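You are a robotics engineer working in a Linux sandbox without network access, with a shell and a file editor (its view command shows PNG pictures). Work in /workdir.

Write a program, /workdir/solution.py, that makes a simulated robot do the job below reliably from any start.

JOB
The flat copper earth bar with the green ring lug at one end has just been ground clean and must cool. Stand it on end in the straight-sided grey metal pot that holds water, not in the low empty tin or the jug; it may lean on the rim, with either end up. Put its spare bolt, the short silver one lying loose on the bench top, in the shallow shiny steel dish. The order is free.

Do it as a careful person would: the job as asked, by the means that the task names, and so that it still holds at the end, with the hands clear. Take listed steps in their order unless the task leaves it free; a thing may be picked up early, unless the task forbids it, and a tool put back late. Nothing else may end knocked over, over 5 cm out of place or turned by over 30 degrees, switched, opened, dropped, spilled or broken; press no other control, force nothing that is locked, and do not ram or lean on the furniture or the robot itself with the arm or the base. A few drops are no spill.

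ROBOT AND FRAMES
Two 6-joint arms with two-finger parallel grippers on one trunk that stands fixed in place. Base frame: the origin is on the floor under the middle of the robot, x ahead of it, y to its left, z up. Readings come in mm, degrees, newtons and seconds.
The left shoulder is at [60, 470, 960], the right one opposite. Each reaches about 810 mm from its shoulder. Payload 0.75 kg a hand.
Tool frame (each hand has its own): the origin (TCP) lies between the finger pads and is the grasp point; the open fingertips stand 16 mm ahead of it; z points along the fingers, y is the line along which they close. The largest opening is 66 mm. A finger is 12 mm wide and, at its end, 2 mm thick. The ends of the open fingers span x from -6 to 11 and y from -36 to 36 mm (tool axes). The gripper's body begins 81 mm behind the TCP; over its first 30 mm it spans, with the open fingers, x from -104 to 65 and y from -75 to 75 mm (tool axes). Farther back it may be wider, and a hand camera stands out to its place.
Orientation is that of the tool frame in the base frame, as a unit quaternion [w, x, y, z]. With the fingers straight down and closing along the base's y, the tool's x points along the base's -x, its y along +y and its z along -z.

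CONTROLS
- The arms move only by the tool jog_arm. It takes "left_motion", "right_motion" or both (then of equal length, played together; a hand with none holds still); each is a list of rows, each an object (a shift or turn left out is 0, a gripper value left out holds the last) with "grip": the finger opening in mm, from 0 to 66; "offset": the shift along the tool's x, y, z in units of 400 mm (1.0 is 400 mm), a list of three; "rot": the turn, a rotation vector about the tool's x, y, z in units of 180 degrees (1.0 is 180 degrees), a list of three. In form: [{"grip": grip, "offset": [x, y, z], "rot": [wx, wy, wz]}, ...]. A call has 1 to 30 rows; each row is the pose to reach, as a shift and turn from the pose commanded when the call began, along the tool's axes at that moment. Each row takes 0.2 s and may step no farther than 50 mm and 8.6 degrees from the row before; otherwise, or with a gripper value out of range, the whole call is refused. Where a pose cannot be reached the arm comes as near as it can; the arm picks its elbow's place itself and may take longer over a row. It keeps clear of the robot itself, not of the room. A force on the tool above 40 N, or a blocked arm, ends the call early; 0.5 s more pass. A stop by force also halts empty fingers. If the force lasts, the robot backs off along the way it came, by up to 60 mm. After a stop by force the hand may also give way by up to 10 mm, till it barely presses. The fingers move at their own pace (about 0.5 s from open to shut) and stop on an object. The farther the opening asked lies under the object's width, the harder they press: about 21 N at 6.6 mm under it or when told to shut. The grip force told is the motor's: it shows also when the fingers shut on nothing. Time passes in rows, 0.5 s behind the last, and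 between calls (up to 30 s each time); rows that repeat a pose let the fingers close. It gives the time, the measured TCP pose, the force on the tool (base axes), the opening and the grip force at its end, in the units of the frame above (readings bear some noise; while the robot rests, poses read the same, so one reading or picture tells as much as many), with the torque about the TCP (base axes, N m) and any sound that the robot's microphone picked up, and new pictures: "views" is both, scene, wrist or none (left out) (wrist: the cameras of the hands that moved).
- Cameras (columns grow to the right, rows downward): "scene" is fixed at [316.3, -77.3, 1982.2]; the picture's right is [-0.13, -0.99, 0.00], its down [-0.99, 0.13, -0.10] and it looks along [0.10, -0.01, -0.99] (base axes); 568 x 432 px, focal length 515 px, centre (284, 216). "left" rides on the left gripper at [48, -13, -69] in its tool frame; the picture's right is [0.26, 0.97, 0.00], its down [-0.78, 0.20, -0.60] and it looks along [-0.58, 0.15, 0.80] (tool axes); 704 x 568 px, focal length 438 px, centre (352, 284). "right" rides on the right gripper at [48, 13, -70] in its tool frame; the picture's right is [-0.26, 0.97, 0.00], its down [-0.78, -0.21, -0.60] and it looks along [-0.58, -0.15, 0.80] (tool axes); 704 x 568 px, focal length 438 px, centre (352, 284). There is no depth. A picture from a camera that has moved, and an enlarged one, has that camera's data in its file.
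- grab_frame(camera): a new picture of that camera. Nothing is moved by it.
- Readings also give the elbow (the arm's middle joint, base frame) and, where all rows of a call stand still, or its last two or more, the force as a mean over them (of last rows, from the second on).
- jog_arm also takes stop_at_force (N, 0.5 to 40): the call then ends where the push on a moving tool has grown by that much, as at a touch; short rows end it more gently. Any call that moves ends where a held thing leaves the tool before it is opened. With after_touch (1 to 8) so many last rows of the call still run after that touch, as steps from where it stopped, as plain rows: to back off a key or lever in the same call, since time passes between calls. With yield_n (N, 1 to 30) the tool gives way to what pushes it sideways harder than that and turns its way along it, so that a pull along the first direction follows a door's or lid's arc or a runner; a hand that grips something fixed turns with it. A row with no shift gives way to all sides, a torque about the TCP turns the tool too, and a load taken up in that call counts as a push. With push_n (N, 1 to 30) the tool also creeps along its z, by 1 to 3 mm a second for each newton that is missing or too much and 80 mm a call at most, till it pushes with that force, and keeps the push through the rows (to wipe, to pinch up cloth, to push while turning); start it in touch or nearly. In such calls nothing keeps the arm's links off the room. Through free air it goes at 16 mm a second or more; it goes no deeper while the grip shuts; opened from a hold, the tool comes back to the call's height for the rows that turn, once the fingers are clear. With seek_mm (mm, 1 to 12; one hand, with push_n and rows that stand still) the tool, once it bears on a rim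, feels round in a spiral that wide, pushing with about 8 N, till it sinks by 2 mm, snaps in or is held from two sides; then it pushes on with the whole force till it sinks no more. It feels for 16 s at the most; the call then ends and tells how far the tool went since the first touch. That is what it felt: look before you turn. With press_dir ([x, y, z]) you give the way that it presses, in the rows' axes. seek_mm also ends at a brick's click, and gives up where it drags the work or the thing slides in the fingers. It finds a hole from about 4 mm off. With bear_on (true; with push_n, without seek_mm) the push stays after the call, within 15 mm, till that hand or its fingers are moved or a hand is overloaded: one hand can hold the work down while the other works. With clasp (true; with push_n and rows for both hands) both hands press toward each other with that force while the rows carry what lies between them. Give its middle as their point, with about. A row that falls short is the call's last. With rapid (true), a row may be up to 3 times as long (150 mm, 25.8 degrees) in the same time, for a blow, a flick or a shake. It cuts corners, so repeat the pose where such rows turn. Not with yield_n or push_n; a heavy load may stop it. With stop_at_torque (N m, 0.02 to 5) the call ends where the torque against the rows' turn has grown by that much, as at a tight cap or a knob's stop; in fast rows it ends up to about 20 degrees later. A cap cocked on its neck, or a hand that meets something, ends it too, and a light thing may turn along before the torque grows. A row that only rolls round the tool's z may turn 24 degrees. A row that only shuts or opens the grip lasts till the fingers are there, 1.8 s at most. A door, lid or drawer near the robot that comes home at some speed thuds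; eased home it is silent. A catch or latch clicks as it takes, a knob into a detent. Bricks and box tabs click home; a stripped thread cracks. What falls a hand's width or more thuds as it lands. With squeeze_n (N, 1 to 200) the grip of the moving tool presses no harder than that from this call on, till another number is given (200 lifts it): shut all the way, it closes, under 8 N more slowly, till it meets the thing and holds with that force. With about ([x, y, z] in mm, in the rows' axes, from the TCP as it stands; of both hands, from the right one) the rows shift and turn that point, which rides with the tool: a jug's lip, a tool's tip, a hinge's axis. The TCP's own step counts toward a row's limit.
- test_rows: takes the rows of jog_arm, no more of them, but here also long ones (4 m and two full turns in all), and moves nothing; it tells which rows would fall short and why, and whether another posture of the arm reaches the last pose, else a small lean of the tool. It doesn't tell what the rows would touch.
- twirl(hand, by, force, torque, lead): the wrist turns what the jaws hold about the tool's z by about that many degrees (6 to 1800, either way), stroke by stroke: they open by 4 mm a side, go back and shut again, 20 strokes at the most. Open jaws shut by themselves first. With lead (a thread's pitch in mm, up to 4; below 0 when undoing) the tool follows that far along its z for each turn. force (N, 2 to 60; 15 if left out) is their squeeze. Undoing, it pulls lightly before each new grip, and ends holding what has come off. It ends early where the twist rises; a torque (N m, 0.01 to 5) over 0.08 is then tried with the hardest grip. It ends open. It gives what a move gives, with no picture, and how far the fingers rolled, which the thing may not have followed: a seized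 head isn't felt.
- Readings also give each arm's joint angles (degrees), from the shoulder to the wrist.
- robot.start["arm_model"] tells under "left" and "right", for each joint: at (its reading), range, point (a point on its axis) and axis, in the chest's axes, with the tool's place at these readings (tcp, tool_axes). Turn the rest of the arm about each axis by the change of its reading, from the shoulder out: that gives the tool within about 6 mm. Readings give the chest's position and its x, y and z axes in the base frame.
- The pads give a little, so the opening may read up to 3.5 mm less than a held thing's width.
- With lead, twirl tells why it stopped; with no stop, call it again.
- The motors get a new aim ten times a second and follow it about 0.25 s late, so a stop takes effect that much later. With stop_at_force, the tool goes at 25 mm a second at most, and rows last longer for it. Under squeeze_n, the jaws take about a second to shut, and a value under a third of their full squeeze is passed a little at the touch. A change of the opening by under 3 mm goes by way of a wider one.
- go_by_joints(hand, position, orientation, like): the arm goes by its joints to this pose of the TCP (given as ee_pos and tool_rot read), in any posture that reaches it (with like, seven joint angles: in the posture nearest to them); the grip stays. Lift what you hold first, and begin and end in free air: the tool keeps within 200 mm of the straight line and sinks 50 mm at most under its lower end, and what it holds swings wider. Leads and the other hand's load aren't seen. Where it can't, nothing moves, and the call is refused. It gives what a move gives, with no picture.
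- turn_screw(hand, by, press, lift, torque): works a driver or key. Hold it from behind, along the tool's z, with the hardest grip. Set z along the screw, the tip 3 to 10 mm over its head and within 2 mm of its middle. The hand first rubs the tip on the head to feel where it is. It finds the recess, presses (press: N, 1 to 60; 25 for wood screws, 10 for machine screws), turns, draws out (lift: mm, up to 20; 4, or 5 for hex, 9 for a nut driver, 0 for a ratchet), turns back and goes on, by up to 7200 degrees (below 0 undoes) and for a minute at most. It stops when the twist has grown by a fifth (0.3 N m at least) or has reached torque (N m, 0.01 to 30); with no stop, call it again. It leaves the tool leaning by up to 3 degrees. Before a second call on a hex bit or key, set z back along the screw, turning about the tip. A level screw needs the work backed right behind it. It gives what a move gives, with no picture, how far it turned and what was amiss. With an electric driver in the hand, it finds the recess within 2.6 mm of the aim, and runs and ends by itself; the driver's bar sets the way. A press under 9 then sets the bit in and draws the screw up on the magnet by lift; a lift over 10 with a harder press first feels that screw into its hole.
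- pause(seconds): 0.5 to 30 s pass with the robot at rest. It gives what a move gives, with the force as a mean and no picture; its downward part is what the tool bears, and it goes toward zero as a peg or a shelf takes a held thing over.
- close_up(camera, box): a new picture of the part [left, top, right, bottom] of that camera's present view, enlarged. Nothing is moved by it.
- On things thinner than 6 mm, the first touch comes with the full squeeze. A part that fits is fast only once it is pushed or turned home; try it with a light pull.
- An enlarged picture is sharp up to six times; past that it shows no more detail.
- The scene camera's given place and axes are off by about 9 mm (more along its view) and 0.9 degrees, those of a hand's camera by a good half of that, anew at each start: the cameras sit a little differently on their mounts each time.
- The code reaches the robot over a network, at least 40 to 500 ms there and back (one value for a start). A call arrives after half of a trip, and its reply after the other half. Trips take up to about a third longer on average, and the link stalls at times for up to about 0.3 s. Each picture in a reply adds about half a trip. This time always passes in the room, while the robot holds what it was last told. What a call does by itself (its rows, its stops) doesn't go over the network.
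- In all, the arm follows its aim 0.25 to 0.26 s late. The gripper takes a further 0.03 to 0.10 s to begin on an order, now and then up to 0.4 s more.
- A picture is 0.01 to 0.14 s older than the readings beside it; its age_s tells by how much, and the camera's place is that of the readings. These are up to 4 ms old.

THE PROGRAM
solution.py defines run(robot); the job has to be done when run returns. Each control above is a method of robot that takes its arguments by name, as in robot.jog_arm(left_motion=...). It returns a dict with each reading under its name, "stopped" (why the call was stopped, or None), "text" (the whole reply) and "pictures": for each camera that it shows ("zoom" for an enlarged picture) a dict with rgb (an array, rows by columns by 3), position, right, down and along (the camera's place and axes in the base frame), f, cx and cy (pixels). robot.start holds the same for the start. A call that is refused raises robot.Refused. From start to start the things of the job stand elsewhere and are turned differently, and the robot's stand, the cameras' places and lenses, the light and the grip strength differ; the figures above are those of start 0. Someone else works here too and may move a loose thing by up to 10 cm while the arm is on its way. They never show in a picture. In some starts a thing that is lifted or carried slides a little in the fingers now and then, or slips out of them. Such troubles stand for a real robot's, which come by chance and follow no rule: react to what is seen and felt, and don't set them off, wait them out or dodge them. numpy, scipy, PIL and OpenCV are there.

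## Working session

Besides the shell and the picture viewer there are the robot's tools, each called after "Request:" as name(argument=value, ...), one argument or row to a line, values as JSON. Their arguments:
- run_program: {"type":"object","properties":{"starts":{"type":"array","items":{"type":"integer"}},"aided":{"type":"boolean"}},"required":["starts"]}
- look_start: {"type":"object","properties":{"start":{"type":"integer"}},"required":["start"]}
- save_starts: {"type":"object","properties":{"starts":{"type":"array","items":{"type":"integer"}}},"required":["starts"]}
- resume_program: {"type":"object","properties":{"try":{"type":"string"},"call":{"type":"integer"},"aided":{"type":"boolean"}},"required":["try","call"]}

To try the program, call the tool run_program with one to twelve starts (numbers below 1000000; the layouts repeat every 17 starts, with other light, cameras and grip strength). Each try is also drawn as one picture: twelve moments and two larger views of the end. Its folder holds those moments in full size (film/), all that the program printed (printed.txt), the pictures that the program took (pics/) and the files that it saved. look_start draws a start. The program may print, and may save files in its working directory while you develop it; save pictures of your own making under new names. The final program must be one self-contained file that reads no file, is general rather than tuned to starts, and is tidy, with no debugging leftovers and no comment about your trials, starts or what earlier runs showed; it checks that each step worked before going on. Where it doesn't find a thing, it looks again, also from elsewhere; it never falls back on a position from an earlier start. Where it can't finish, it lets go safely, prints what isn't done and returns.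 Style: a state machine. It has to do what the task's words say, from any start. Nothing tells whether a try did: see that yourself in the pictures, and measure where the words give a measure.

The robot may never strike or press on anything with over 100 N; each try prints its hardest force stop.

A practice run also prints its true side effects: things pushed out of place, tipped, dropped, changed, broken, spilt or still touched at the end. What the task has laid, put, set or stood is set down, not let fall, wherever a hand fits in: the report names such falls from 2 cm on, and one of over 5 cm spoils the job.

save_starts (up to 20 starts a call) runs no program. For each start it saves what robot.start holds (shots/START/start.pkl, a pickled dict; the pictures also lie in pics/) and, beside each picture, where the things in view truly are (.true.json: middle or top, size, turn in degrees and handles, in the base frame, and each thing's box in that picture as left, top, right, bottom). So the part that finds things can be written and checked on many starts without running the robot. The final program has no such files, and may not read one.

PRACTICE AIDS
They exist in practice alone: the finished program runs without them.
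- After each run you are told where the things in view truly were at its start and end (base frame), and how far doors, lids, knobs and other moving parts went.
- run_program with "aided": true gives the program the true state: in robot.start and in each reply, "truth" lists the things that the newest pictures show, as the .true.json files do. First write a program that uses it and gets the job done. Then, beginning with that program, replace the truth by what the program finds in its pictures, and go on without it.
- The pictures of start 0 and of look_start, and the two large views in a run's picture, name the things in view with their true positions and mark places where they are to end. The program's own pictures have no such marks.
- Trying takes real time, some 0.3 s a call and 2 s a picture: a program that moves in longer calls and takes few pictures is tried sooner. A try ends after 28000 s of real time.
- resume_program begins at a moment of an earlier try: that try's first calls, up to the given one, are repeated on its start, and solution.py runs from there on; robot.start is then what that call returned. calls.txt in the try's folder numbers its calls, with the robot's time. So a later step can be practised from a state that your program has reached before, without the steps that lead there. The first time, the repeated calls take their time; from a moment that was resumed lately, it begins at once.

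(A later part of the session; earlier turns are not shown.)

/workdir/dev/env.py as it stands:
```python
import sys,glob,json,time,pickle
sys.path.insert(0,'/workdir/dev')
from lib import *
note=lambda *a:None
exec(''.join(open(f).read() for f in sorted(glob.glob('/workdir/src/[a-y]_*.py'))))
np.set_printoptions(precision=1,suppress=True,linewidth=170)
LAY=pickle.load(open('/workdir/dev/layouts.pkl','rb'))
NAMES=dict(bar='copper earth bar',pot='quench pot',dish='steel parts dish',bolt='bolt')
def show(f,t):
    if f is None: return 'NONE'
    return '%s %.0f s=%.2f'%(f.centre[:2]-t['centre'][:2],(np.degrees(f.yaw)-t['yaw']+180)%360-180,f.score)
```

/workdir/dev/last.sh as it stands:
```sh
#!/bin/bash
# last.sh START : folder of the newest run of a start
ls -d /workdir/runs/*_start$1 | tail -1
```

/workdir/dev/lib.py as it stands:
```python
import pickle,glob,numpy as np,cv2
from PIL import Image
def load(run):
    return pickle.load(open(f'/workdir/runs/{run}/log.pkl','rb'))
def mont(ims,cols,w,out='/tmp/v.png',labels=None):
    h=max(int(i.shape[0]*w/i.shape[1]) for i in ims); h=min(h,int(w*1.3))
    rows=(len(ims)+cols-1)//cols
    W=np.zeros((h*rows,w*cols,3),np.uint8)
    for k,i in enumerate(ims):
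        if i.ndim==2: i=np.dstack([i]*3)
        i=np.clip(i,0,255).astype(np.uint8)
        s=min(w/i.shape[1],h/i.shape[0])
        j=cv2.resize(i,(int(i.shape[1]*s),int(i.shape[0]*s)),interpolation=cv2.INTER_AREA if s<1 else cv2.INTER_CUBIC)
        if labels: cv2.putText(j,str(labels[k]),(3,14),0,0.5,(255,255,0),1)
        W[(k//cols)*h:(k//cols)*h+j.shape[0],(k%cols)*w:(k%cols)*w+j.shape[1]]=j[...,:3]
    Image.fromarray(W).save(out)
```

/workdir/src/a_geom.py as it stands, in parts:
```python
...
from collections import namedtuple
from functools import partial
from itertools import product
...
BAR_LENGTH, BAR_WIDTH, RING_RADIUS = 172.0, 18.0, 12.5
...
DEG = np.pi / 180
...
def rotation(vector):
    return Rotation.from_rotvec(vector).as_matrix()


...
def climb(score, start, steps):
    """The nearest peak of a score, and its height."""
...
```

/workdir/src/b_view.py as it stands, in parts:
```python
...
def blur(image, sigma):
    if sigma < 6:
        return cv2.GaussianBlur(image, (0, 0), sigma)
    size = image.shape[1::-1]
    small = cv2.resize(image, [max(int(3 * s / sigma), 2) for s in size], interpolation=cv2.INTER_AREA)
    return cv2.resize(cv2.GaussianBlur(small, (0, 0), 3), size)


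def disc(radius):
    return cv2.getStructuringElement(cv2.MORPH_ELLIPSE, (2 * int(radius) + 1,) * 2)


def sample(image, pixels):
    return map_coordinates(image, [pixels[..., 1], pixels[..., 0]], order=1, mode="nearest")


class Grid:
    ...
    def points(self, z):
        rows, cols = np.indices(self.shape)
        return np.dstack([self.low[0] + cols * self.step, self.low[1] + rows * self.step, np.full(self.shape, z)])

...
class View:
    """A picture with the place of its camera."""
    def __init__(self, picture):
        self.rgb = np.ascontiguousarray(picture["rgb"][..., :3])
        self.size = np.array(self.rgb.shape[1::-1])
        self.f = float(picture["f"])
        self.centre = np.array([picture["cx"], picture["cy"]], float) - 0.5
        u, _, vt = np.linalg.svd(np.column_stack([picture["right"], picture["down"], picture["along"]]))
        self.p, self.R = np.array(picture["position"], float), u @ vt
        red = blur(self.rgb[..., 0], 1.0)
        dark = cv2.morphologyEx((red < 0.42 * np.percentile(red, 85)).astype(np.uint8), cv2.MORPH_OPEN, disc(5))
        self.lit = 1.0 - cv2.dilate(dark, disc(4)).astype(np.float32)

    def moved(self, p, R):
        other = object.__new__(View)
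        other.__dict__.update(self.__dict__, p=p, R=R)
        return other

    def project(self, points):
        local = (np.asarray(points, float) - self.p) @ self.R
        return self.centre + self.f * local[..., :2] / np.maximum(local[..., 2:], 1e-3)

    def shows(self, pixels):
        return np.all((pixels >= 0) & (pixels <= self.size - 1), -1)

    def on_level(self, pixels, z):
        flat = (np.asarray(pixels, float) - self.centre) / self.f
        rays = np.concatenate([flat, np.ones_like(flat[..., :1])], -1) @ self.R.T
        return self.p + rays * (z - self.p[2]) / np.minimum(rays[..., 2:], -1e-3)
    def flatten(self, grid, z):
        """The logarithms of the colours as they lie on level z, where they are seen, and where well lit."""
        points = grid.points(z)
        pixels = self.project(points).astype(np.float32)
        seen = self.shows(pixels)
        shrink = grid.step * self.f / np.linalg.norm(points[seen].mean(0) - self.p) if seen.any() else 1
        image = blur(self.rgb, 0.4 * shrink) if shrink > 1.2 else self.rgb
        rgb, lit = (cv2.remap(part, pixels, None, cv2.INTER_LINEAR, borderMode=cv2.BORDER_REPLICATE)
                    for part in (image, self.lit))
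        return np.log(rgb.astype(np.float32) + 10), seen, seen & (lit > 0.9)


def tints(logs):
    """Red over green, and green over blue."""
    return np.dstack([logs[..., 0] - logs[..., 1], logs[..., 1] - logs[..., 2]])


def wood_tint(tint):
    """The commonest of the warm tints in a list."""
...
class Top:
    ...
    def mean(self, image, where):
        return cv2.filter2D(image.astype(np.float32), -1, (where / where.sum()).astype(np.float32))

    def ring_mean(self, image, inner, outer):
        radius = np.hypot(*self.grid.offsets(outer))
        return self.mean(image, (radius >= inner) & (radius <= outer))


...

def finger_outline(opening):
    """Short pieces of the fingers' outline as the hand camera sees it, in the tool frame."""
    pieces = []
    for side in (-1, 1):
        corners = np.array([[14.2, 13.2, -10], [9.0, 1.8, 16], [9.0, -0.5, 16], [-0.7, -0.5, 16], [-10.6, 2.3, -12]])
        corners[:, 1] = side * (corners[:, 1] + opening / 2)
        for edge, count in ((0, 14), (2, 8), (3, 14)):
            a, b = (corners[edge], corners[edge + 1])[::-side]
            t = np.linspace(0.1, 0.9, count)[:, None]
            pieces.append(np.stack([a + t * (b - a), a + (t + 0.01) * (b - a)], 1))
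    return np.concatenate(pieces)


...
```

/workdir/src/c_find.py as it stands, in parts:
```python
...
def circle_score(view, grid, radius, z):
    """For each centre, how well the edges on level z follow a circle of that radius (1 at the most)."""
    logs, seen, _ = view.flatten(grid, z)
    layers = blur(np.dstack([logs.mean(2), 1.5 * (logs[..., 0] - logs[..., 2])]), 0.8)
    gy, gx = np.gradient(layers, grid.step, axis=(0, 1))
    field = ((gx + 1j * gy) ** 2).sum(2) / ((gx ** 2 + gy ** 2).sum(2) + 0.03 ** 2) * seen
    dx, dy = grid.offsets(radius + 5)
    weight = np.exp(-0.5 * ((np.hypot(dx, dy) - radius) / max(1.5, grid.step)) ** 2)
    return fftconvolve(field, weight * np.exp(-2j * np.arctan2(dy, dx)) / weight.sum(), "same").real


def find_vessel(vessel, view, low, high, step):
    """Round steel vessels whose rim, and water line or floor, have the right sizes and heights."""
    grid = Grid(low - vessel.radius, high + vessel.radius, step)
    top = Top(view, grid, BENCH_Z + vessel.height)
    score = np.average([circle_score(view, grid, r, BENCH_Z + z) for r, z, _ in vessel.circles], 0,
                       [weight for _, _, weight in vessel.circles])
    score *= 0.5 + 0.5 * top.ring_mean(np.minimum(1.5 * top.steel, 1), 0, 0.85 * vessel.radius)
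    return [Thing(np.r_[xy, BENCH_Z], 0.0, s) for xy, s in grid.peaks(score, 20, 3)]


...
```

```bash
cd /workdir/dev; cat $(./last.sh 2)/trace.txt | cut -c1-220 | tail -n +14 | head -130
```

```text
grasp [ 0. 10.] 126.68 57.87
  [8] r t=15 p=[ 491.5 -353.5 1029.3] lag=[-3.8 -2.6 -0.7] F=[-16.4, -5.1, -5.8] w=66.1 q=[ 15  18  72   1  91 111] 
  [9] pic ['right'] 
mount [ 1.8 -3.   6. ] 0.46
look True [11.4  3.5 -1.4] [-0.3  1.5  2.9] (180, 162) pose [ 504.1 -350.  1028. ]
find bolt [(array([ 495., -361.]), 263, 0.98)]
  [11] r t=23 p=[ 495.8 -370.3  931.1] lag=[2.3 0.3 3.8] F=[2.4, 0.6, 7.0] w=28.0 q=[ 16  20  88  -8  74 118] 
  [12] pic ['right'] 
mount [ 1.6 -3.2  7.7] 0.47
look True [12.6  3.3  1.5] [-0.4  2.   2.5] (233, 206) pose [ 497.  -370.5  932.6]
refit (array([-0.3, -1.6,  0. ]), np.float64(0.1), np.float64(0.95))
  [14] r t=30 p=[ 492.6 -369.5  893.8] lag=[1.4 1.4 3.9] F=[2.6, 0.3, 5.1] w=28.0 q=[ 17  22  94 -10  67 120] 
  [15] pic ['right'] 
mount [ 1.4 -3.4  8. ] 0.39
look True [12.9  3.1  1.8] [-0.5  2.   2.5] (177, 159) pose [ 492.6 -369.8  893.2]
refit (array([0. , 1.9, 0. ]), np.float64(-2.1), np.float64(0.9))
  [17] r t=36 p=[ 493.6 -369.2  883.5] lag=[1.3 2.8 3.2] F=[2.6, 0.8, 6.0] w=28.0 q=[ 17  23  94 -10  66 121] 
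  [18] pic ['right'] 
mount [ 1.4 -3.3  7.5] 0.25
look True [12.9  3.2  2.2] [-0.5  2.   2.6] (180, 146) pose [ 493.6 -369.4  882.9]
refit (array([0.1, 2.3, 0. ]), np.float64(-1.2), np.float64(0.89)) miss [ 0.2  1.2 -0.4]
  [20] r t=44 p=[ 493.2 -369.7  881.3] lag=[0.9 2.2 2.6] F=[0.8, 1.0, 5.7] w=28.0 q=[ 17  23  94 -10  66 121] 
  [21] r t=45 p=[ 493.9 -369.5  880. ] lag=[1.6 2.4 3.3] F=[1.8, 0.5, 6.0] w=28.0 q=[ 17  23  94 -10  65 121] 
  [22] r t=46 p=[ 494.  -369.5  879.4] lag=[1.7 2.4 4.7] F=[3.4, 2.1, 8.4] w=28.0 q=[ 17  23  94 -10  65 121] 
  [23] r t=47 p=[ 494.1 -369.5  879.3] lag=[1.8 2.4 6.6] F=[-0.2, 0.9, 10.0] w=28.2 q=[ 17  23  94 -10  65 121] 
touch 1.97
  [24] r t=48 p=[ 493.7 -369.5  879.3] lag=[1.4 2.4 6.6] F=[0.6, -0.4, 10.3] w=8.9 q=[ 17  23  94 -10  65 121] 
  [25] r t=50 p=[ 492.5 -368.4  964.3] lag=[ -1.2   1.1 -15. ] F=[-0.3, 0.8, -8.1] w=0.1 q=[ 17  19  84  -8  82 118] 
== back_off
  [26] r t=51 p=[ 493.6 -368.2  965.5] lag=[0. 0. 0.] F=[7.8, 1.7, 4.2] w=0.1 q=[ 17  19  84  -8  82 118] ['stopped in row 1 (right hand): the held thing left the tool; the commanded pose is now the measured one']
== back_off
  [27] r t=53 p=[ 494.2 -368.5 1011.1] lag=[  0.6  -0.3 -14.4] F=[0.2, -0.7, -8.7] w=0.1 q=[ 17  18  75  -8  92 116] 
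== survey
  [28] r t=56 p=[ 293.5 -483.6 1156.5] lag=[ 0.6  3.2 -5.7] F=[2.1, 2.0, -7.0] w=65.3 q=[ -5 -23  94   0 109  -4] 
  [29] pic ['scene'] 
  [30] pic ['zoom'] 
find pot [(array([555., 104.]), 0, 0.82)]
  [31] pic ['zoom'] 
find dish [(array([ 480., -160.]), 0, 0.67)]
  [32] pic ['zoom'] 
find bar [(array([494., 224.]), 3, 0.79)]
  [33] pic ['zoom'] 
find bolt [(array([ 482., -356.]), 250, 0.94)]
== pick_bolt
grasp [ 0. 10.] 109.38 49.14
  [34] r t=65 p=[ 479.8 -348.8 1033.1] lag=[-5.4 -2.5  3.1] F=[-14.0, -5.6, -4.9] w=65.3 q=[ 16  11  81   0  86 129] 
  [35] pic ['right'] 
mount [ 1.7 -3.3  6.6] 0.43
look True [11.9  2.4  0.4] [-0.2  1.5  2.8] (163, 135) pose [ 480.1 -349.1 1031. ]
find bolt [(array([ 482., -356.]), 252, 0.97)]
  [37] r t=74 p=[ 479.6 -365.8  934.4] lag=[ 0.9 -1.2  7.1] F=[2.2, 0.4, 6.7] w=27.3 q=[ 18  18  91  -8  76 131] 
  [38] pic ['right'] 
mount [ 1.1 -3.3  8.8] 0.53
look True [13.3  3.9  2.8] [-0.4  1.9  2.5] (216, 200) pose [ 480.7 -364.3  936.1]
refit (array([-0.9, -1.8,  0. ]), np.float64(1.2), np.float64(0.93))
  [40] r t=82 p=[ 480.1 -365.   893.1] lag=[ 1.9 -1.5  7.1] F=[2.7, 0.2, 5.1] w=27.3 q=[ 18  21  95  -9  69 132] 
  [41] pic ['right'] 
mount [ 1.  -3.5  9. ] 0.44
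look True [13.3  3.8  3.1] [-0.4  1.9  2.6] (205, 188) pose [ 479.9 -365.1  892.9]
refit (array([0.1, 2. , 0. ]), np.float64(-2.0), np.float64(0.89))
  [43] r t=89 p=[ 479.8 -364.2  883.1] lag=[ 2.8 -1.1  6.4] F=[2.7, 0.8, 5.7] w=27.3 q=[ 18  22  96  -9  67 132] 
  [44] pic ['right'] 
mount [ 0.9 -3.3  8.9] 0.37
look True [13.2  3.6  3.5] [-0.4  1.9  2.6] (199, 179) pose [ 479.4 -364.4  882.8]
refit (array([0.5, 1.1, 0. ]), np.float64(-1.2), np.float64(0.89)) miss [ 0.6  0.3 -0.5]
  [46] r t=95 p=[ 478.5 -364.3  881.8] lag=[ 1.6 -1.   6.7] F=[-0.7, 0.0, 5.1] w=27.3 q=[ 18  22  96  -9  67 132] 
  [47] r t=96 p=[ 478.7 -364.1  880.4] lag=[ 1.8 -0.8  7.3] F=[0.7, 0.6, 6.7] w=27.4 q=[ 18  22  96  -9  67 133] 
  [48] r t=97 p=[ 478.9 -364.2  880.3] lag=[ 2.  -0.9  9.2] F=[-2.1, -1.7, 10.3] w=27.1 q=[ 18  22  96  -9  67 133] 
touch 2.99
  [49] r t=98 p=[ 479.5 -364.3  880.3] lag=[ 2.6 -1.   9.2] F=[1.4, 0.6, 10.8] w=8.8 q=[ 18  22  96  -9  66 133] 
  [50] r t=100 p=[ 477.8 -365.3  967.4] lag=[ -1.7  -1.  -12.9] F=[-0.2, 0.0, -9.3] w=8.7 q=[ 18  17  86  -8  83 130] 
== place_bolt
place [ 0. 10.]
  [51] r t=105 p=[ 431.9 -197.4  989.7] lag=[-0.1 -2.1 -0.3] F=[-12.6, -11.0, -5.6] w=8.8 q=[37 17 81 -1 80  4] 
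  [52] pic ['right'] [('bolt', [411.0, -212.0, 975.0], -142.0, 121, [962.0, 988.0])]
look True [12.3 -0.   1.8] [-1.5  1.8  2.7] (157, 147) pose [ 431.2 -200.5  988.1]
find dish [(array([ 481., -160.]), 0, 0.29)]
== back_off
  [54] r t=109 p=[ 431.5 -200.4 1044.7] lag=[ 0.3  0.1 -3.4] F=[-10.7, -8.7, -8.5] w=8.8 q=[38 17 70 -1 91  4] 
== survey
  [55] r t=111 p=[ 291.5 -491.9 1159.1] lag=[-0.8 -1.9 -2.7] F=[1.3, 1.0, -9.0] w=65.8 q=[ -6 -23  94   0 110  -6] ['heard: thud, thud, thud']
  [56] pic ['scene'] 
  [57] pic ['zoom'] 
find pot [(array([555., 104.]), 0, 0.81)]
  [58] pic ['zoom'] 
find dish [(array([ 480., -160.]), 0, 0.68)]
  [59] pic ['zoom'] 
find bar [(array([492., 224.]), 3, 0.83)]
== pick_bar
grasp [ 0. 20.] 86.95 31.92
  [60] l t=118 p=[ 432.   227.3 1032.3] lag=[-4.5  5.8  2.3] F=[-13.5, 8.9, -5.3] w=65.8 q=[33 17 72  1 91 35] 
  [61] pic ['left'] 
mount [3.1 0.9 0.4] 0.71
look True [ 4.9 -4.7  1.9] [-7.7  2.4  4.6] (146, 136) pose [ 437.7  221.5 1034.2]
find bar [(array([494., 224.]), 3, 0.8)]
  [63] l t=126 p=[443.6 221.3 917.7] lag=[ -2.2  -0.9 -10.5] F=[12.7, -9.2, -1.5] w=36.0 q=[ 41  16 100 -23  55  50] 
  [64] pic ['left'] 
mount [3.  0.8 0.6] 0.9
look True [ 1.9  0.1 -2.2] [-7.2  2.9  7.1] (214, 197) pose [440.7 226.2 913.2]
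refit (array([-2.9, -0.1,  0. ]), np.float64(-0.0), np.float32(0.81))
  [66] l t=135 p=[446.1 221.8 905.7] lag=[-1.8 -1.2  1.8] F=[3.0, -3.5, 4.3] w=36.0 q=[ 41  15 103 -26  48  51] 
  [67] pic ['left'] 
look True [ 2.3  1.9 -2. ] [-7.2  2.9  7.3] (215, 200) pose [446.5 223.7 905.7]
refit (array([ 0.6, -0. ,  0. ]), np.float64(-0.1), np.float32(0.77))
  [69] l t=139 p=[446.5 223.2 889.2] lag=[-1.1 -0.   6.6] F=[1.7, -0.7, 6.8] w=36.0 q=[ 41  17 104 -27  46  52] 
  [70] pic ['left'] 
look True [ 2.5  2.5 -1.8] [-7.1  2.8  7.6] (233, 178) pose [446.7 223.7 888.7]
refit (array([0.6, 0. , 0. ]), np.float64(0.0), np.float32(0.73)) miss [0.9 1.5 4.6]
  [72] l t=143 p=[446.6 223.6 886.1] lag=[-1.2 -0.2  5.3] F=[0.2, -0.6, 5.8] w=36.0 q=[ 41  18 104 -27  46  52] 
  [73] l t=144 p=[446.7 223.6 885.1] lag=[-1.1 -0.2  6.3] F=[-0.2, -0.3, 5.4] w=36.0 q=[ 41  18 104 -27  46  52] 
  [74] l t=145 p=[447.3 223.1 882.8] lag=[-0.5 -0.7  6. ] F=[0.7, -1.2, 5.9] w=36.0 q=[ 41  18 104 -27  46  52] 
  [75] l t=146 p=[447.5 222.9 880.2] lag=[-0.3 -0.9  5.4] F=[0.3, 0.0, 4.7] w=36.0 q=[ 41  18 104 -27  45  52] 
  [76] l t=147 p=[447.3 222.7 879.2] lag=[-0.5 -1.1  6.4] F=[0.7, -0.8, 4.8] w=36.0 q=[ 41  18 104 -27  45  53] 
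  [77] l t=148 p=[447.5 222.4 879. ] lag=[-0.3 -1.4  8.2] F=[-0.2, -0.2, 9.2] w=35.7 q=[ 41  19 104 -28  45  53] 
touch 0.93
  [78] l t=149 p=[447.4 221.6 879. ] lag=[-0.4 -2.2  8.2] F=[-9.2, 8.2, 4.6] w=17.0 q=[ 41  19 104 -28  45  53] 
  [79] l t=151 p=[447.4 221.8 878.9] lag=[-0.4 -2.   8.1] F=[-5.9, 4.9, 6.7] w=18.0 q=[ 41  19 104 -28  45  53] 
  [80] l t=155 p=[ 446.8  221.8 1032.2] lag=[ -0.6   0.  -16.7] F=[1.3, -1.0, -9.6] w=18.0 q=[ 41  10  85 -19  73  38] 
  [81] l t=156 p=[ 446.3  222.1 1033.9] lag=[ -1.1   0.3 -15. ] F=[0.9, 0.3, -8.7] w=17.1 q=[ 41  10  85 -19  73  38] 
  [82] pic ['left'] [(' bar', [467.0, 219.0, 981.0], -1.0, 49, [914.0, 1047.0])]
== place_bar
place [160.  30.]
  [83] l t=164 p=[ 451.3  221.  1113.6] lag=[  4.9  -1.  -11.4] F=[16.1, -8.6, 7.8] w=17.1 q=[ 29   5  76   9  75 147] 
  [84] pic ['left'] [(' bar', [458.0, 200.0, 1069.0], -67.0, 98, [983.0, 1154.0])]
  [85] l t=167 p=[ 451.2  221.1 1113.8] lag=[  4.8  -0.9 -11.2] F=[9.9, -5.8, 2.0] w=17.7 q=[ 29   5  76   9  75 147] 
  [86] l t=168 p=[ 451.1  221.2 1113.9] lag=[  4.7  -0.8 -11.1] F=[9.0, -4.8, 1.2] w=17.3 q=[ 29   5  76   9  75 147] 
  [87] pic ['left'] [(' bar', [457.0, 200.0, 1069.0], -66.0, 98, [984.0, 1155.0])]
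look True [ 4.7 -0.6  6.3] [-8.   2.3  3.8] (133, 118) pose [ 453.2  218.1 1122.1]
  [89] l t=174 p=[ 522.1  155.2 1126. ] lag=[-1.1  3.2 -0.8] F=[-18.7, 13.0, -15.0] w=17.3 q=[ 32  28  42   7  86 151] 
  [90] pic ['left'] [(' bar', [526.0, 140.0, 1072.0], -65.0, 97, [987.0, 1158.0])]
```

```bash
cd /workdir/dev; cat $(./last.sh 2)/trace.txt | cut -c1-220 | tail -n +144 | head -50; cat > pics.py <<'E'
from lib import *
import sys
run=sys.argv[1]; cols=int(sys.argv[2]); w=int(sys.argv[3]); L=load(run)
idx=[int(a) for a in sys.argv[4:]]
mont([list(L[i][1]['pictures'].values())[0]['rgb'] for i in idx],cols,w,labels=idx)
E
python3 pics.py 010_start2 4 480 9 12 18 52 61 70 82 84 87 90 93 96
```

```text
look True [3.6 3.6 5.3] [-7.7  2.5  2.5] (165, 148) pose [ 521.3  159.  1124.9]
find pot [(array([555., 104.]), 0, 0.61), (array([554., 194.]), 0, 0.17)]
  [92] l t=179 p=[ 526.3  148.1 1054. ] lag=[  1.9  -0.4 -20.7] F=[23.0, -14.2, 6.3] w=17.3 q=[ 33  27  56   6  74 152] 
  [93] pic ['left'] [(' bar', [532.0, 131.0, 1000.0], -67.0, 95, [915.0, 1086.0])]
look True [5.6 4.  6.4] [-7.9  2.8  4.1] (175, 154) pose [ 528.   148.6 1055.1]
  [95] l t=183 p=[ 522.9  149.7 1018.9] lag=[  0.9  -1.8 -18.7] F=[20.8, -12.6, 2.4] w=17.3 q=[ 33  24  69   7  62 149] 
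  [96] pic ['left'] [(' bar', [531.0, 132.0, 965.0], -55.0, 98, [880.0, 1051.0])]
look True [7.  5.3 7.3] [-7.9  2.7  5.2] (172, 147) pose [ 524.1  151.  1020. ]
  [98] l t=187 p=[ 524.2  151.7 1018.2] lag=[  0.8  -1.1 -18.3] F=[17.9, -12.8, 3.5] w=17.3 q=[ 33  24  70   7  61 149] 
  [99] l t=188 p=[ 524.5  151.6 1018.5] lag=[  1.1  -1.2 -16. ] F=[14.5, -10.0, 2.3] w=17.3 q=[ 33  24  70   7  61 149] 
  [100] l t=189 p=[ 524.2  151.5 1016.4] lag=[  0.8  -1.3 -16.1] F=[16.2, -11.0, 3.0] w=17.3 q=[ 33  24  71   7  60 149] 
  [101] l t=190 p=[ 524.6  151.3 1016.2] lag=[  1.2  -1.5 -14.3] F=[14.7, -10.8, 2.7] w=17.3 q=[ 33  24  71   7  60 149] 
  [102] l t=191 p=[ 524.4  151.8 1013.3] lag=[  1.   -1.  -15.2] F=[16.5, -11.7, 3.4] w=17.3 q=[ 33  24  71   7  59 149] 
  [103] l t=192 p=[ 523.7  152.  1010.7] lag=[  0.3  -0.8 -15.8] F=[13.1, -8.6, 1.3] w=17.3 q=[ 33  24  72   7  59 149] 
  [104] l t=193 p=[ 523.8  152.  1010.8] lag=[  0.4  -0.8 -13.7] F=[15.5, -9.9, 3.0] w=17.3 q=[ 33  24  72   7  59 149] 
touch 8.97
  [105] pic ['left'] [(' bar', [531.0, 133.0, 957.0], -53.0, 98, [872.0, 1042.0])]
  [106] l t=196 p=[ 523.7  152.  1011.1] lag=[  0.3  -0.8 -13.4] F=[8.2, -5.2, -1.4] w=35.9 q=[ 33  24  72   7  59 149] 
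  [107] pic ['left'] [(' bar', [528.0, 136.0, 948.0], -52.0, 102, [864.0, 1033.0])]
  [108] l t=198 p=[ 500.8  185.7 1064. ] lag=[  2.5  -1.8 -20.2] F=[0.8, -3.0, -7.4] w=35.9 q=[ 31  16  72   8  68 148] 
  [109] pic ['left'] [(' bar', [528.0, 136.0, 948.0], -52.0, 102, [864.0, 1033.0])]
look True [5.3 3.3 6.9] [-8.1  2.4  4.7] (187, 165) pose [ 499.2  184.  1064.5]
== survey
  [111] l t=206 p=[ 291.3  493.5 1164.3] lag=[ 6.   0.2 -2.6] F=[10.5, 0.4, 7.3] w=65.8 q=[ -6 -21  93   1 110  -5] 
  [112] pic ['scene'] [(' bar', [528.0, 136.0, 948.0], -52.0, 102, [864.0, 1033.0])]
  [113] pic ['zoom'] [(' bar', [528.0, 136.0, 948.0], -52.0, 102, [864.0, 1033.0])]
find pot [(array([555., 104.]), 0, 0.74)]
  [114] pic ['zoom'] [(' bar', [528.0, 136.0, 948.0], -52.0, 102, [864.0, 1033.0])]
find dish [(array([ 480., -159.]), 0, 0.67)]
cpu 87.93
```

View /tmp/v.png

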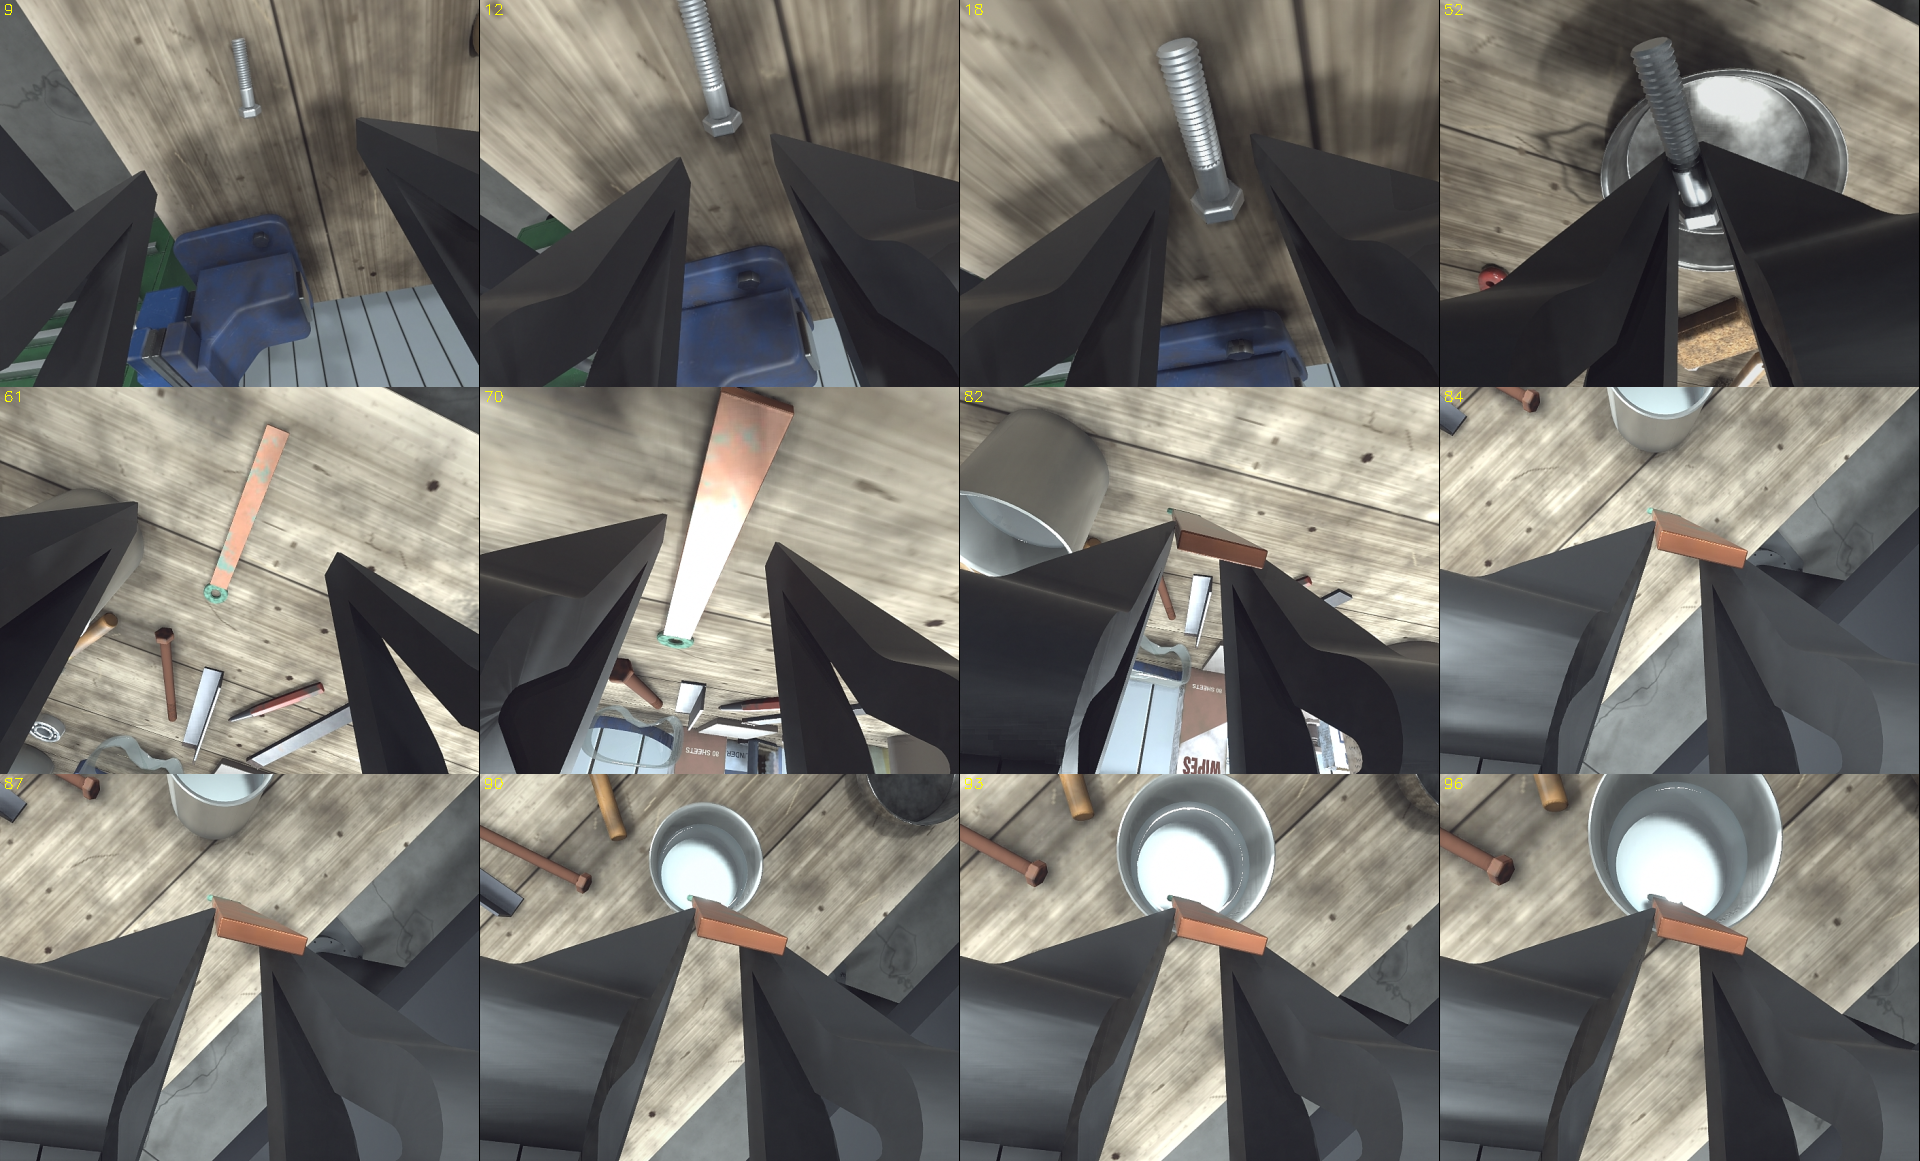

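```bash
cd /workdir/dev; python3 pics.py 010_start2 4 480 105 107 109 113
```

```text
(no output)
```

View /tmp/v.png

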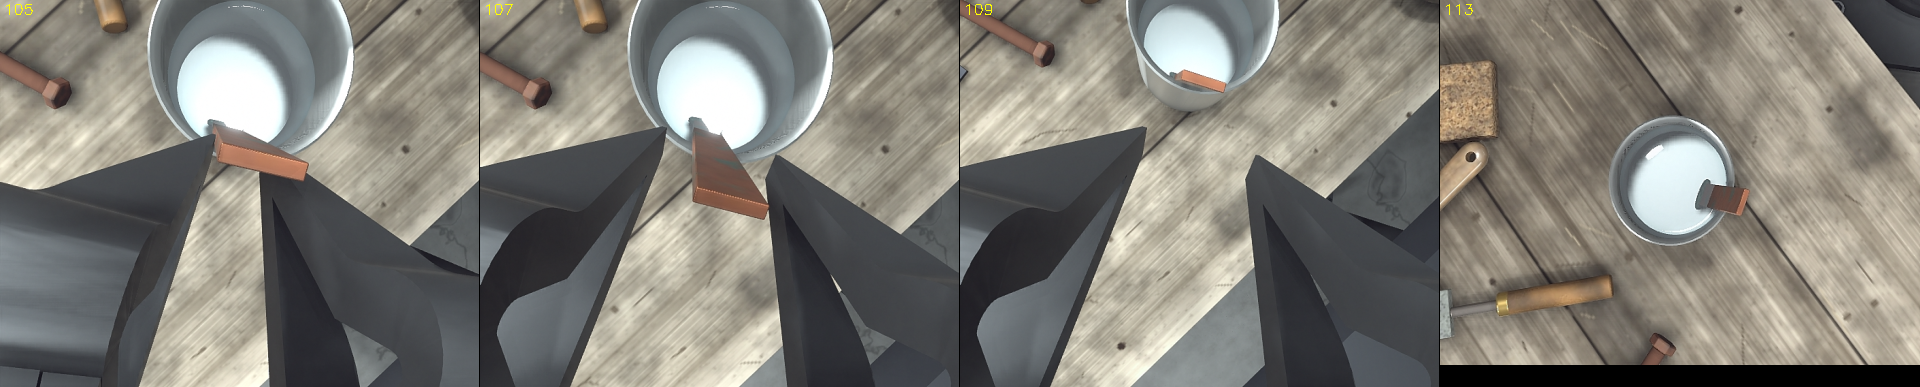

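```bash
cd /workdir/dev; python3 - <<'E'
from lib import *
ims=[];lab=[]
for run in ('005_start2','006_start2','007_start5','007_start13'):
    try: L=load(run)
    except Exception as e: print(run,e); continue
    for i,(t,r) in enumerate(L):
        if isinstance(r,dict) and 'left' in r.get('pictures',{}) and t not in('look',''):
            b=[x for x in r.get('truth',[]) if x['name']=='copper earth bar']
            if b and b[0]['tilt']>25: ims.append(r['pictures']['left']['rgb'][:400,100:600]);lab.append(f"{run[:3]} {i} {t} {b[0]['tilt']}")
print(len(ims));mont(ims[:24],6,320,labels=lab)
E
```

```text
13
```

View /tmp/v.png

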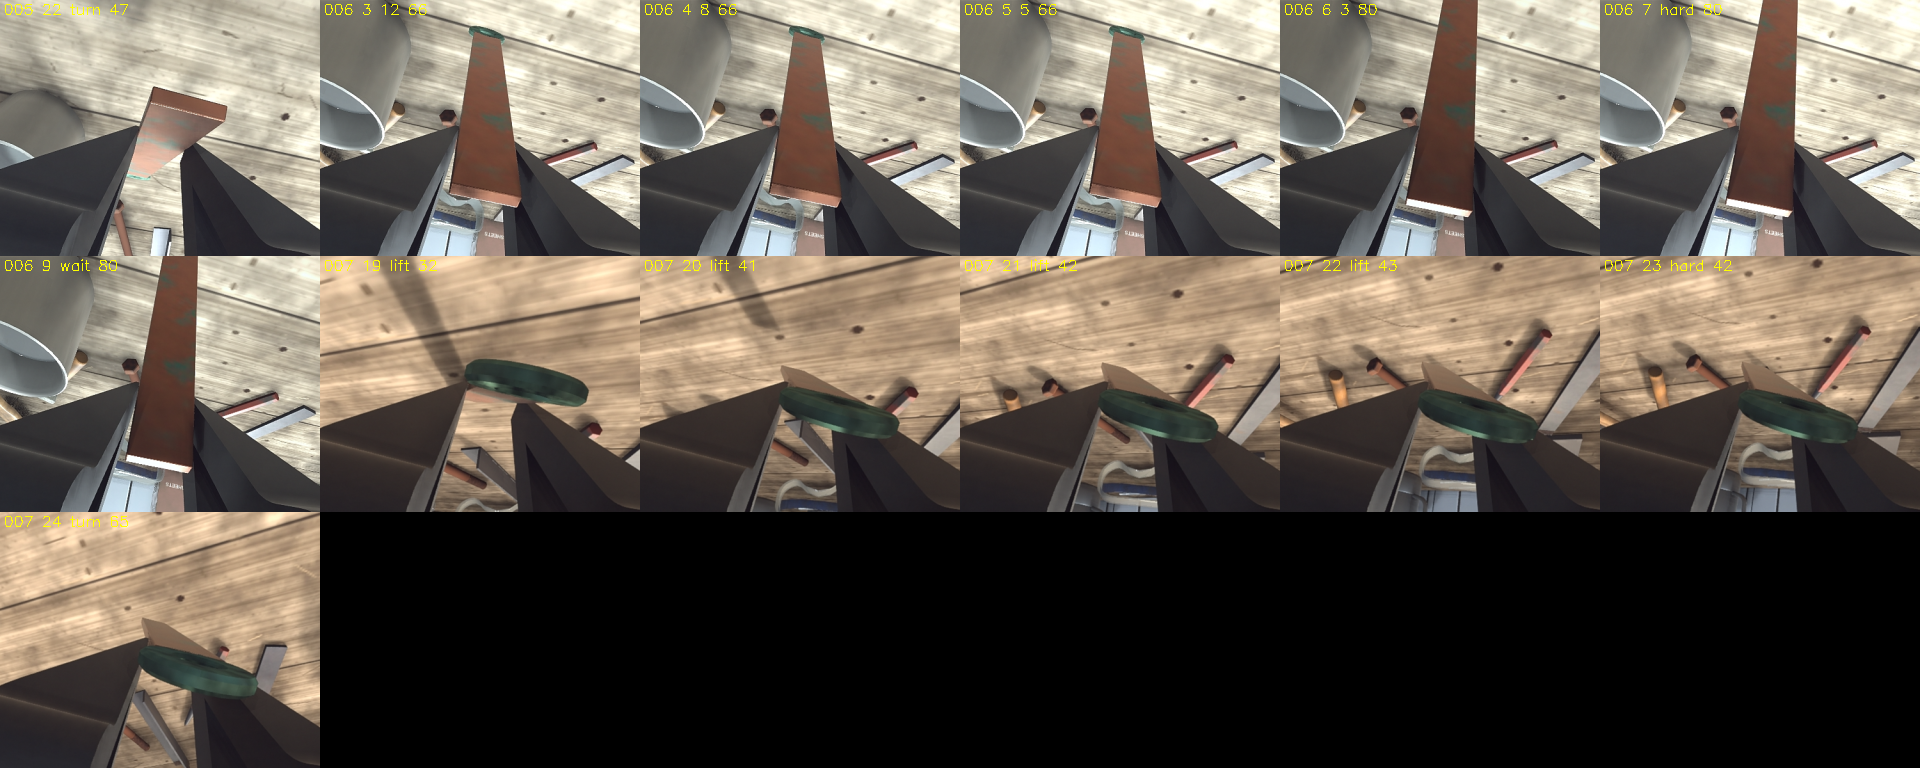

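```bash
cd /workdir/src; python3 - <<'E'
s=open('b_view.py').read()
s=s.replace('''        self.lit = 1.0 - cv2.dilate(dark, disc(4)).astype(np.float32)

    def moved(self, p, R):
        other = object.__new__(View)
        other.__dict__.update(self.__dict__, p=p, R=R)
        return other
''','''        self.lit = 1.0 - cv2.dilate(dark, disc(4)).astype(np.float32)
        self.clear = np.ones_like(self.lit)

    def moved(self, p, R):
        other = copy(self)
        other.p, other.R = p, R
        return other

    def covered(self, points):
        """The pixels that a convex body with these corners covers."""
        hull = cv2.convexHull(np.clip(self.project(points), -1e4, 1e4).round().astype(np.int32))
        return cv2.fillConvexPoly(np.zeros(self.lit.shape, np.uint8), hull, 1)

    def hide(self, points):
        self.clear = self.clear * (1 - cv2.dilate(self.covered(points), disc(4)))
        self.lit = self.lit * self.clear
''')
s=s.replace('''        seen = self.shows(pixels)
        shrink = grid.step * self.f / np.linalg.norm(points[seen].mean(0) - self.p) if seen.any() else 1
        image = blur(self.rgb, 0.4 * shrink) if shrink > 1.2 else self.rgb
        rgb, lit = (cv2.remap(part, pixels, None, cv2.INTER_LINEAR, borderMode=cv2.BORDER_REPLICATE)
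                    for part in (image, self.lit))
        return np.log(rgb.astype(np.float32) + 10), seen, seen & (lit > 0.9)
''','''        seen, lit = (cv2.remap(mask, pixels, None, cv2.INTER_LINEAR) > 0.9 for mask in (self.clear, self.lit))
        shrink = grid.step * self.f / np.linalg.norm(points[seen].mean(0) - self.p) if seen.any() else 1
        image = blur(self.rgb, 0.4 * shrink) if shrink > 1.2 else self.rgb
        rgb = cv2.remap(image, pixels, None, cv2.INTER_LINEAR, borderMode=cv2.BORDER_REPLICATE)
        return np.log(rgb.astype(np.float32) + 10), seen, lit
''')
s=s.replace('''    def shows(self, pixels):
        return np.all((pixels >= 0) & (pixels <= self.size - 1), -1)

''','')
s=s.replace('''def finger_outline(opening):''','''def finger_corners(side, opening, length):
    """Corners of the last part of a finger, in the tool frame."""
    return np.array([[x, side * (opening / 2 + y), 16 - back] for back in (0, length)
                     for x in (9 + 0.2 * back, -0.7 - 0.35 * back) for y in (0.1 * back - 0.5, 1.8 + 0.44 * back)])


def finger_outline(opening):''')
s=s.replace('''        corners = np.array([[14.2, 13.2, -10], [9.0, 1.8, 16], [9.0, -0.5, 16], [-0.7, -0.5, 16], [-10.6, 2.3, -12]])
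        corners[:, 1] = side * (corners[:, 1] + opening / 2)
        for edge, count in ((0, 14), (2, 8), (3, 14)):
            a, b = (corners[edge], corners[edge + 1])[::-side]
''','''        corners = finger_corners(side, opening, 27)
        for edge, count in (([5, 1], 14), ([0, 2], 8), ([2, 6], 14)):
            a, b = corners[edge][::-side]
''')
open('b_view.py','w').write(s)
s=open('a_geom.py').read()
s=s.replace("from functools import partial","from copy import copy\nfrom functools import partial")
open('a_geom.py','w').write(s)
s=open('c_find.py').read()
s=s.replace('''    return fftconvolve(field, weight * np.exp(-2j * np.arctan2(dy, dx)) / weight.sum(), "same").real
''','''    weight /= weight.sum()
    shown = np.maximum(fftconvolve(seen, weight, "same"), 0.55)
    return fftconvolve(field, weight * np.exp(-2j * np.arctan2(dy, dx)), "same").real / shown
''')
s=s.replace('''    score *= 0.5 + 0.5 * top.ring_mean(np.minimum(1.5 * top.steel, 1), 0, 0.85 * vessel.radius)
''','''    score *= 1 - 0.5 * top.ring_mean(np.maximum(1 - 1.5 * top.steel, 0) * top.seen, 0, 0.85 * vessel.radius)
''')
open('c_find.py','w').write(s)
E
cat > d_held.py <<'E'
# ---------------------------------------------------------------- the bar in the hand and in the pot

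BAR_INSET = 35.0


class Hold(namedtuple("Hold", "bend stub x y skew")):
    """The bar in the tool frame: it passes the fingertips at (x, y), bent from z toward -x; `stub` lies behind them."""

    @property
    def axes(self):
        return rotation([0, -self.bend, 0]) @ rotation([self.skew, 0, 0])

    def point(self, across, from_end):
        """A point of the bar, given by its offset (thickness, width) and its distance from the plain end."""
        local = np.concatenate([across, np.asarray(from_end)[..., None] - self.stub], -1)
        return [self.x, self.y, 14] + local @ self.axes.T

    @property
    def foot(self):
        return self.point(np.zeros(2), BAR_LENGTH)


def bar_colours(view):
    """How much each pixel looks like copper, and like the green of the ring (each from 0 to 1)."""
    logs = np.log(blur(view.rgb, 1.0).astype(np.float32) + 10)
    tint = tints(logs)
    red, yellow = np.moveaxis(tint - wood_tint(tint[::5, ::5][view.lit[::5, ::5] > 0]), -1, 0)
    copper = np.clip((red - 0.7 * np.maximum(yellow, 0) - 0.03) / 0.08, 0, 1)
    green = np.clip((np.minimum(yellow, 0) * 1.2 - red - 0.04) / 0.1, 0, 1)
    return copper, green


def find_hold(view):
    """How the bar lies in the fingers, from a hand camera's view in the tool frame; None if it is not there."""
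    copper, green = bar_colours(view)
    glare = view.rgb.min(2) > 235
    evidence = np.maximum(copper, 0.5 * green) * 1.25 - 0.25 * np.where(glare, 0, 0.5 + 0.5 * view.clear)
    rows = np.cumsum(evidence, 1)
    corners = np.array(list(product((-2, 2), (-9, 9), (0, BAR_LENGTH - 22))))
    turns = np.arange(0, 360, 20) * DEG
    ring = np.c_[0 * turns, 10.5 * np.sin(turns), BAR_LENGTH - RING_RADIUS + 10.5 * np.cos(turns)]
    usual, spread = np.array([0, BAR_INSET, 5, 0, 0]), np.array([np.inf, 15, 3, 2, 2 * DEG])

    def score(x):
        hold = Hold(*x)
        strip = view.covered(hold.point(corners[:, :2], corners[:, 2]))
        pixels = view.project(hold.point(ring[:, :2], ring[:, 2]))
        return (cv2.mean(evidence, strip)[0] * cv2.countNonZero(strip) + 1500 * sample(green, pixels).mean()
                - 60 * (((x - usual) / spread) ** 2).sum())

    starts = [np.array([bend * DEG, stub, 5, 0, 0]) for bend in range(-40, 71, 3) for stub in (10, 22, 35, 48)]
    best = [climb(score, x, [2 * DEG, 4, 2, 1, DEG]) for x in sorted(starts, key=score)[-3:]]
    x, value = max(best, key=lambda pair: pair[1])
    note("hold", np.degrees(x[0]), x[1:4], np.degrees(x[4]), round(value))  #DEV
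    return Hold(*x) if value > 500 else None


E
cd ../dev; cat > t_hold.py <<'E'
from env import *
note=print
def local_view(r,side,mount):
    w,x,y,z=r[side+'_tool_rot'];R=Rotation.from_quat([x,y,z,w]).as_matrix();v=View(r['pictures'][side])
    v=v.moved(R.T@(v.p-r[side+'_ee_pos'])+mount,R.T@v.R)
    for s in(-1,1): v.hide(finger_corners(s,r[side+'_grip_width'],65))
    return v
def draw(v,h):
    im=v.rgb.copy();cs,_=cv2.findContours((v.clear>0).astype(np.uint8),cv2.RETR_LIST,cv2.CHAIN_APPROX_NONE);cv2.drawContours(im,cs,-1,(0,120,255),1)
    if h:
        c=np.array(list(product((-2, 2), (-9, 9), (0, BAR_LENGTH - 22))))
        cs,_=cv2.findContours(v.covered(h.point(c[:,:2],c[:,2])),cv2.RETR_LIST,cv2.CHAIN_APPROX_NONE);cv2.drawContours(im,cs,-1,(255,255,0),1)
        cv2.circle(im,tuple(int(a) for a in v.project(h.foot)),3,(255,0,255),1)
    return im
if __name__=='__main__':
  ims=[]
  for run,idx in(('005_start2',[22]),('006_start2',[3,6]),('010_start2',[82,84,90,96])):
    L=load(run)
    for i in idx:
        v=local_view(L[i][1],'left',np.array([3,.8,.6]));t0=time.time();h=find_hold(v);print(run,i,time.time()-t0)
        c,g=bar_colours(v)
        ims+=[draw(v,h)[:400,100:600],np.dstack([c,g,0*c])[:400,100:600]*255]
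  mont(ims,4,480)
E
python3 t_hold.py
```

```text
005_start2 22 2.375593900680542
006_start2 3 1.2185249328613281
006_start2 6 1.3114194869995117
010_start2 82 1.1825687885284424
010_start2 84 1.672844409942627
010_start2 90 1.5587453842163086
010_start2 96 1.2246222496032715
```

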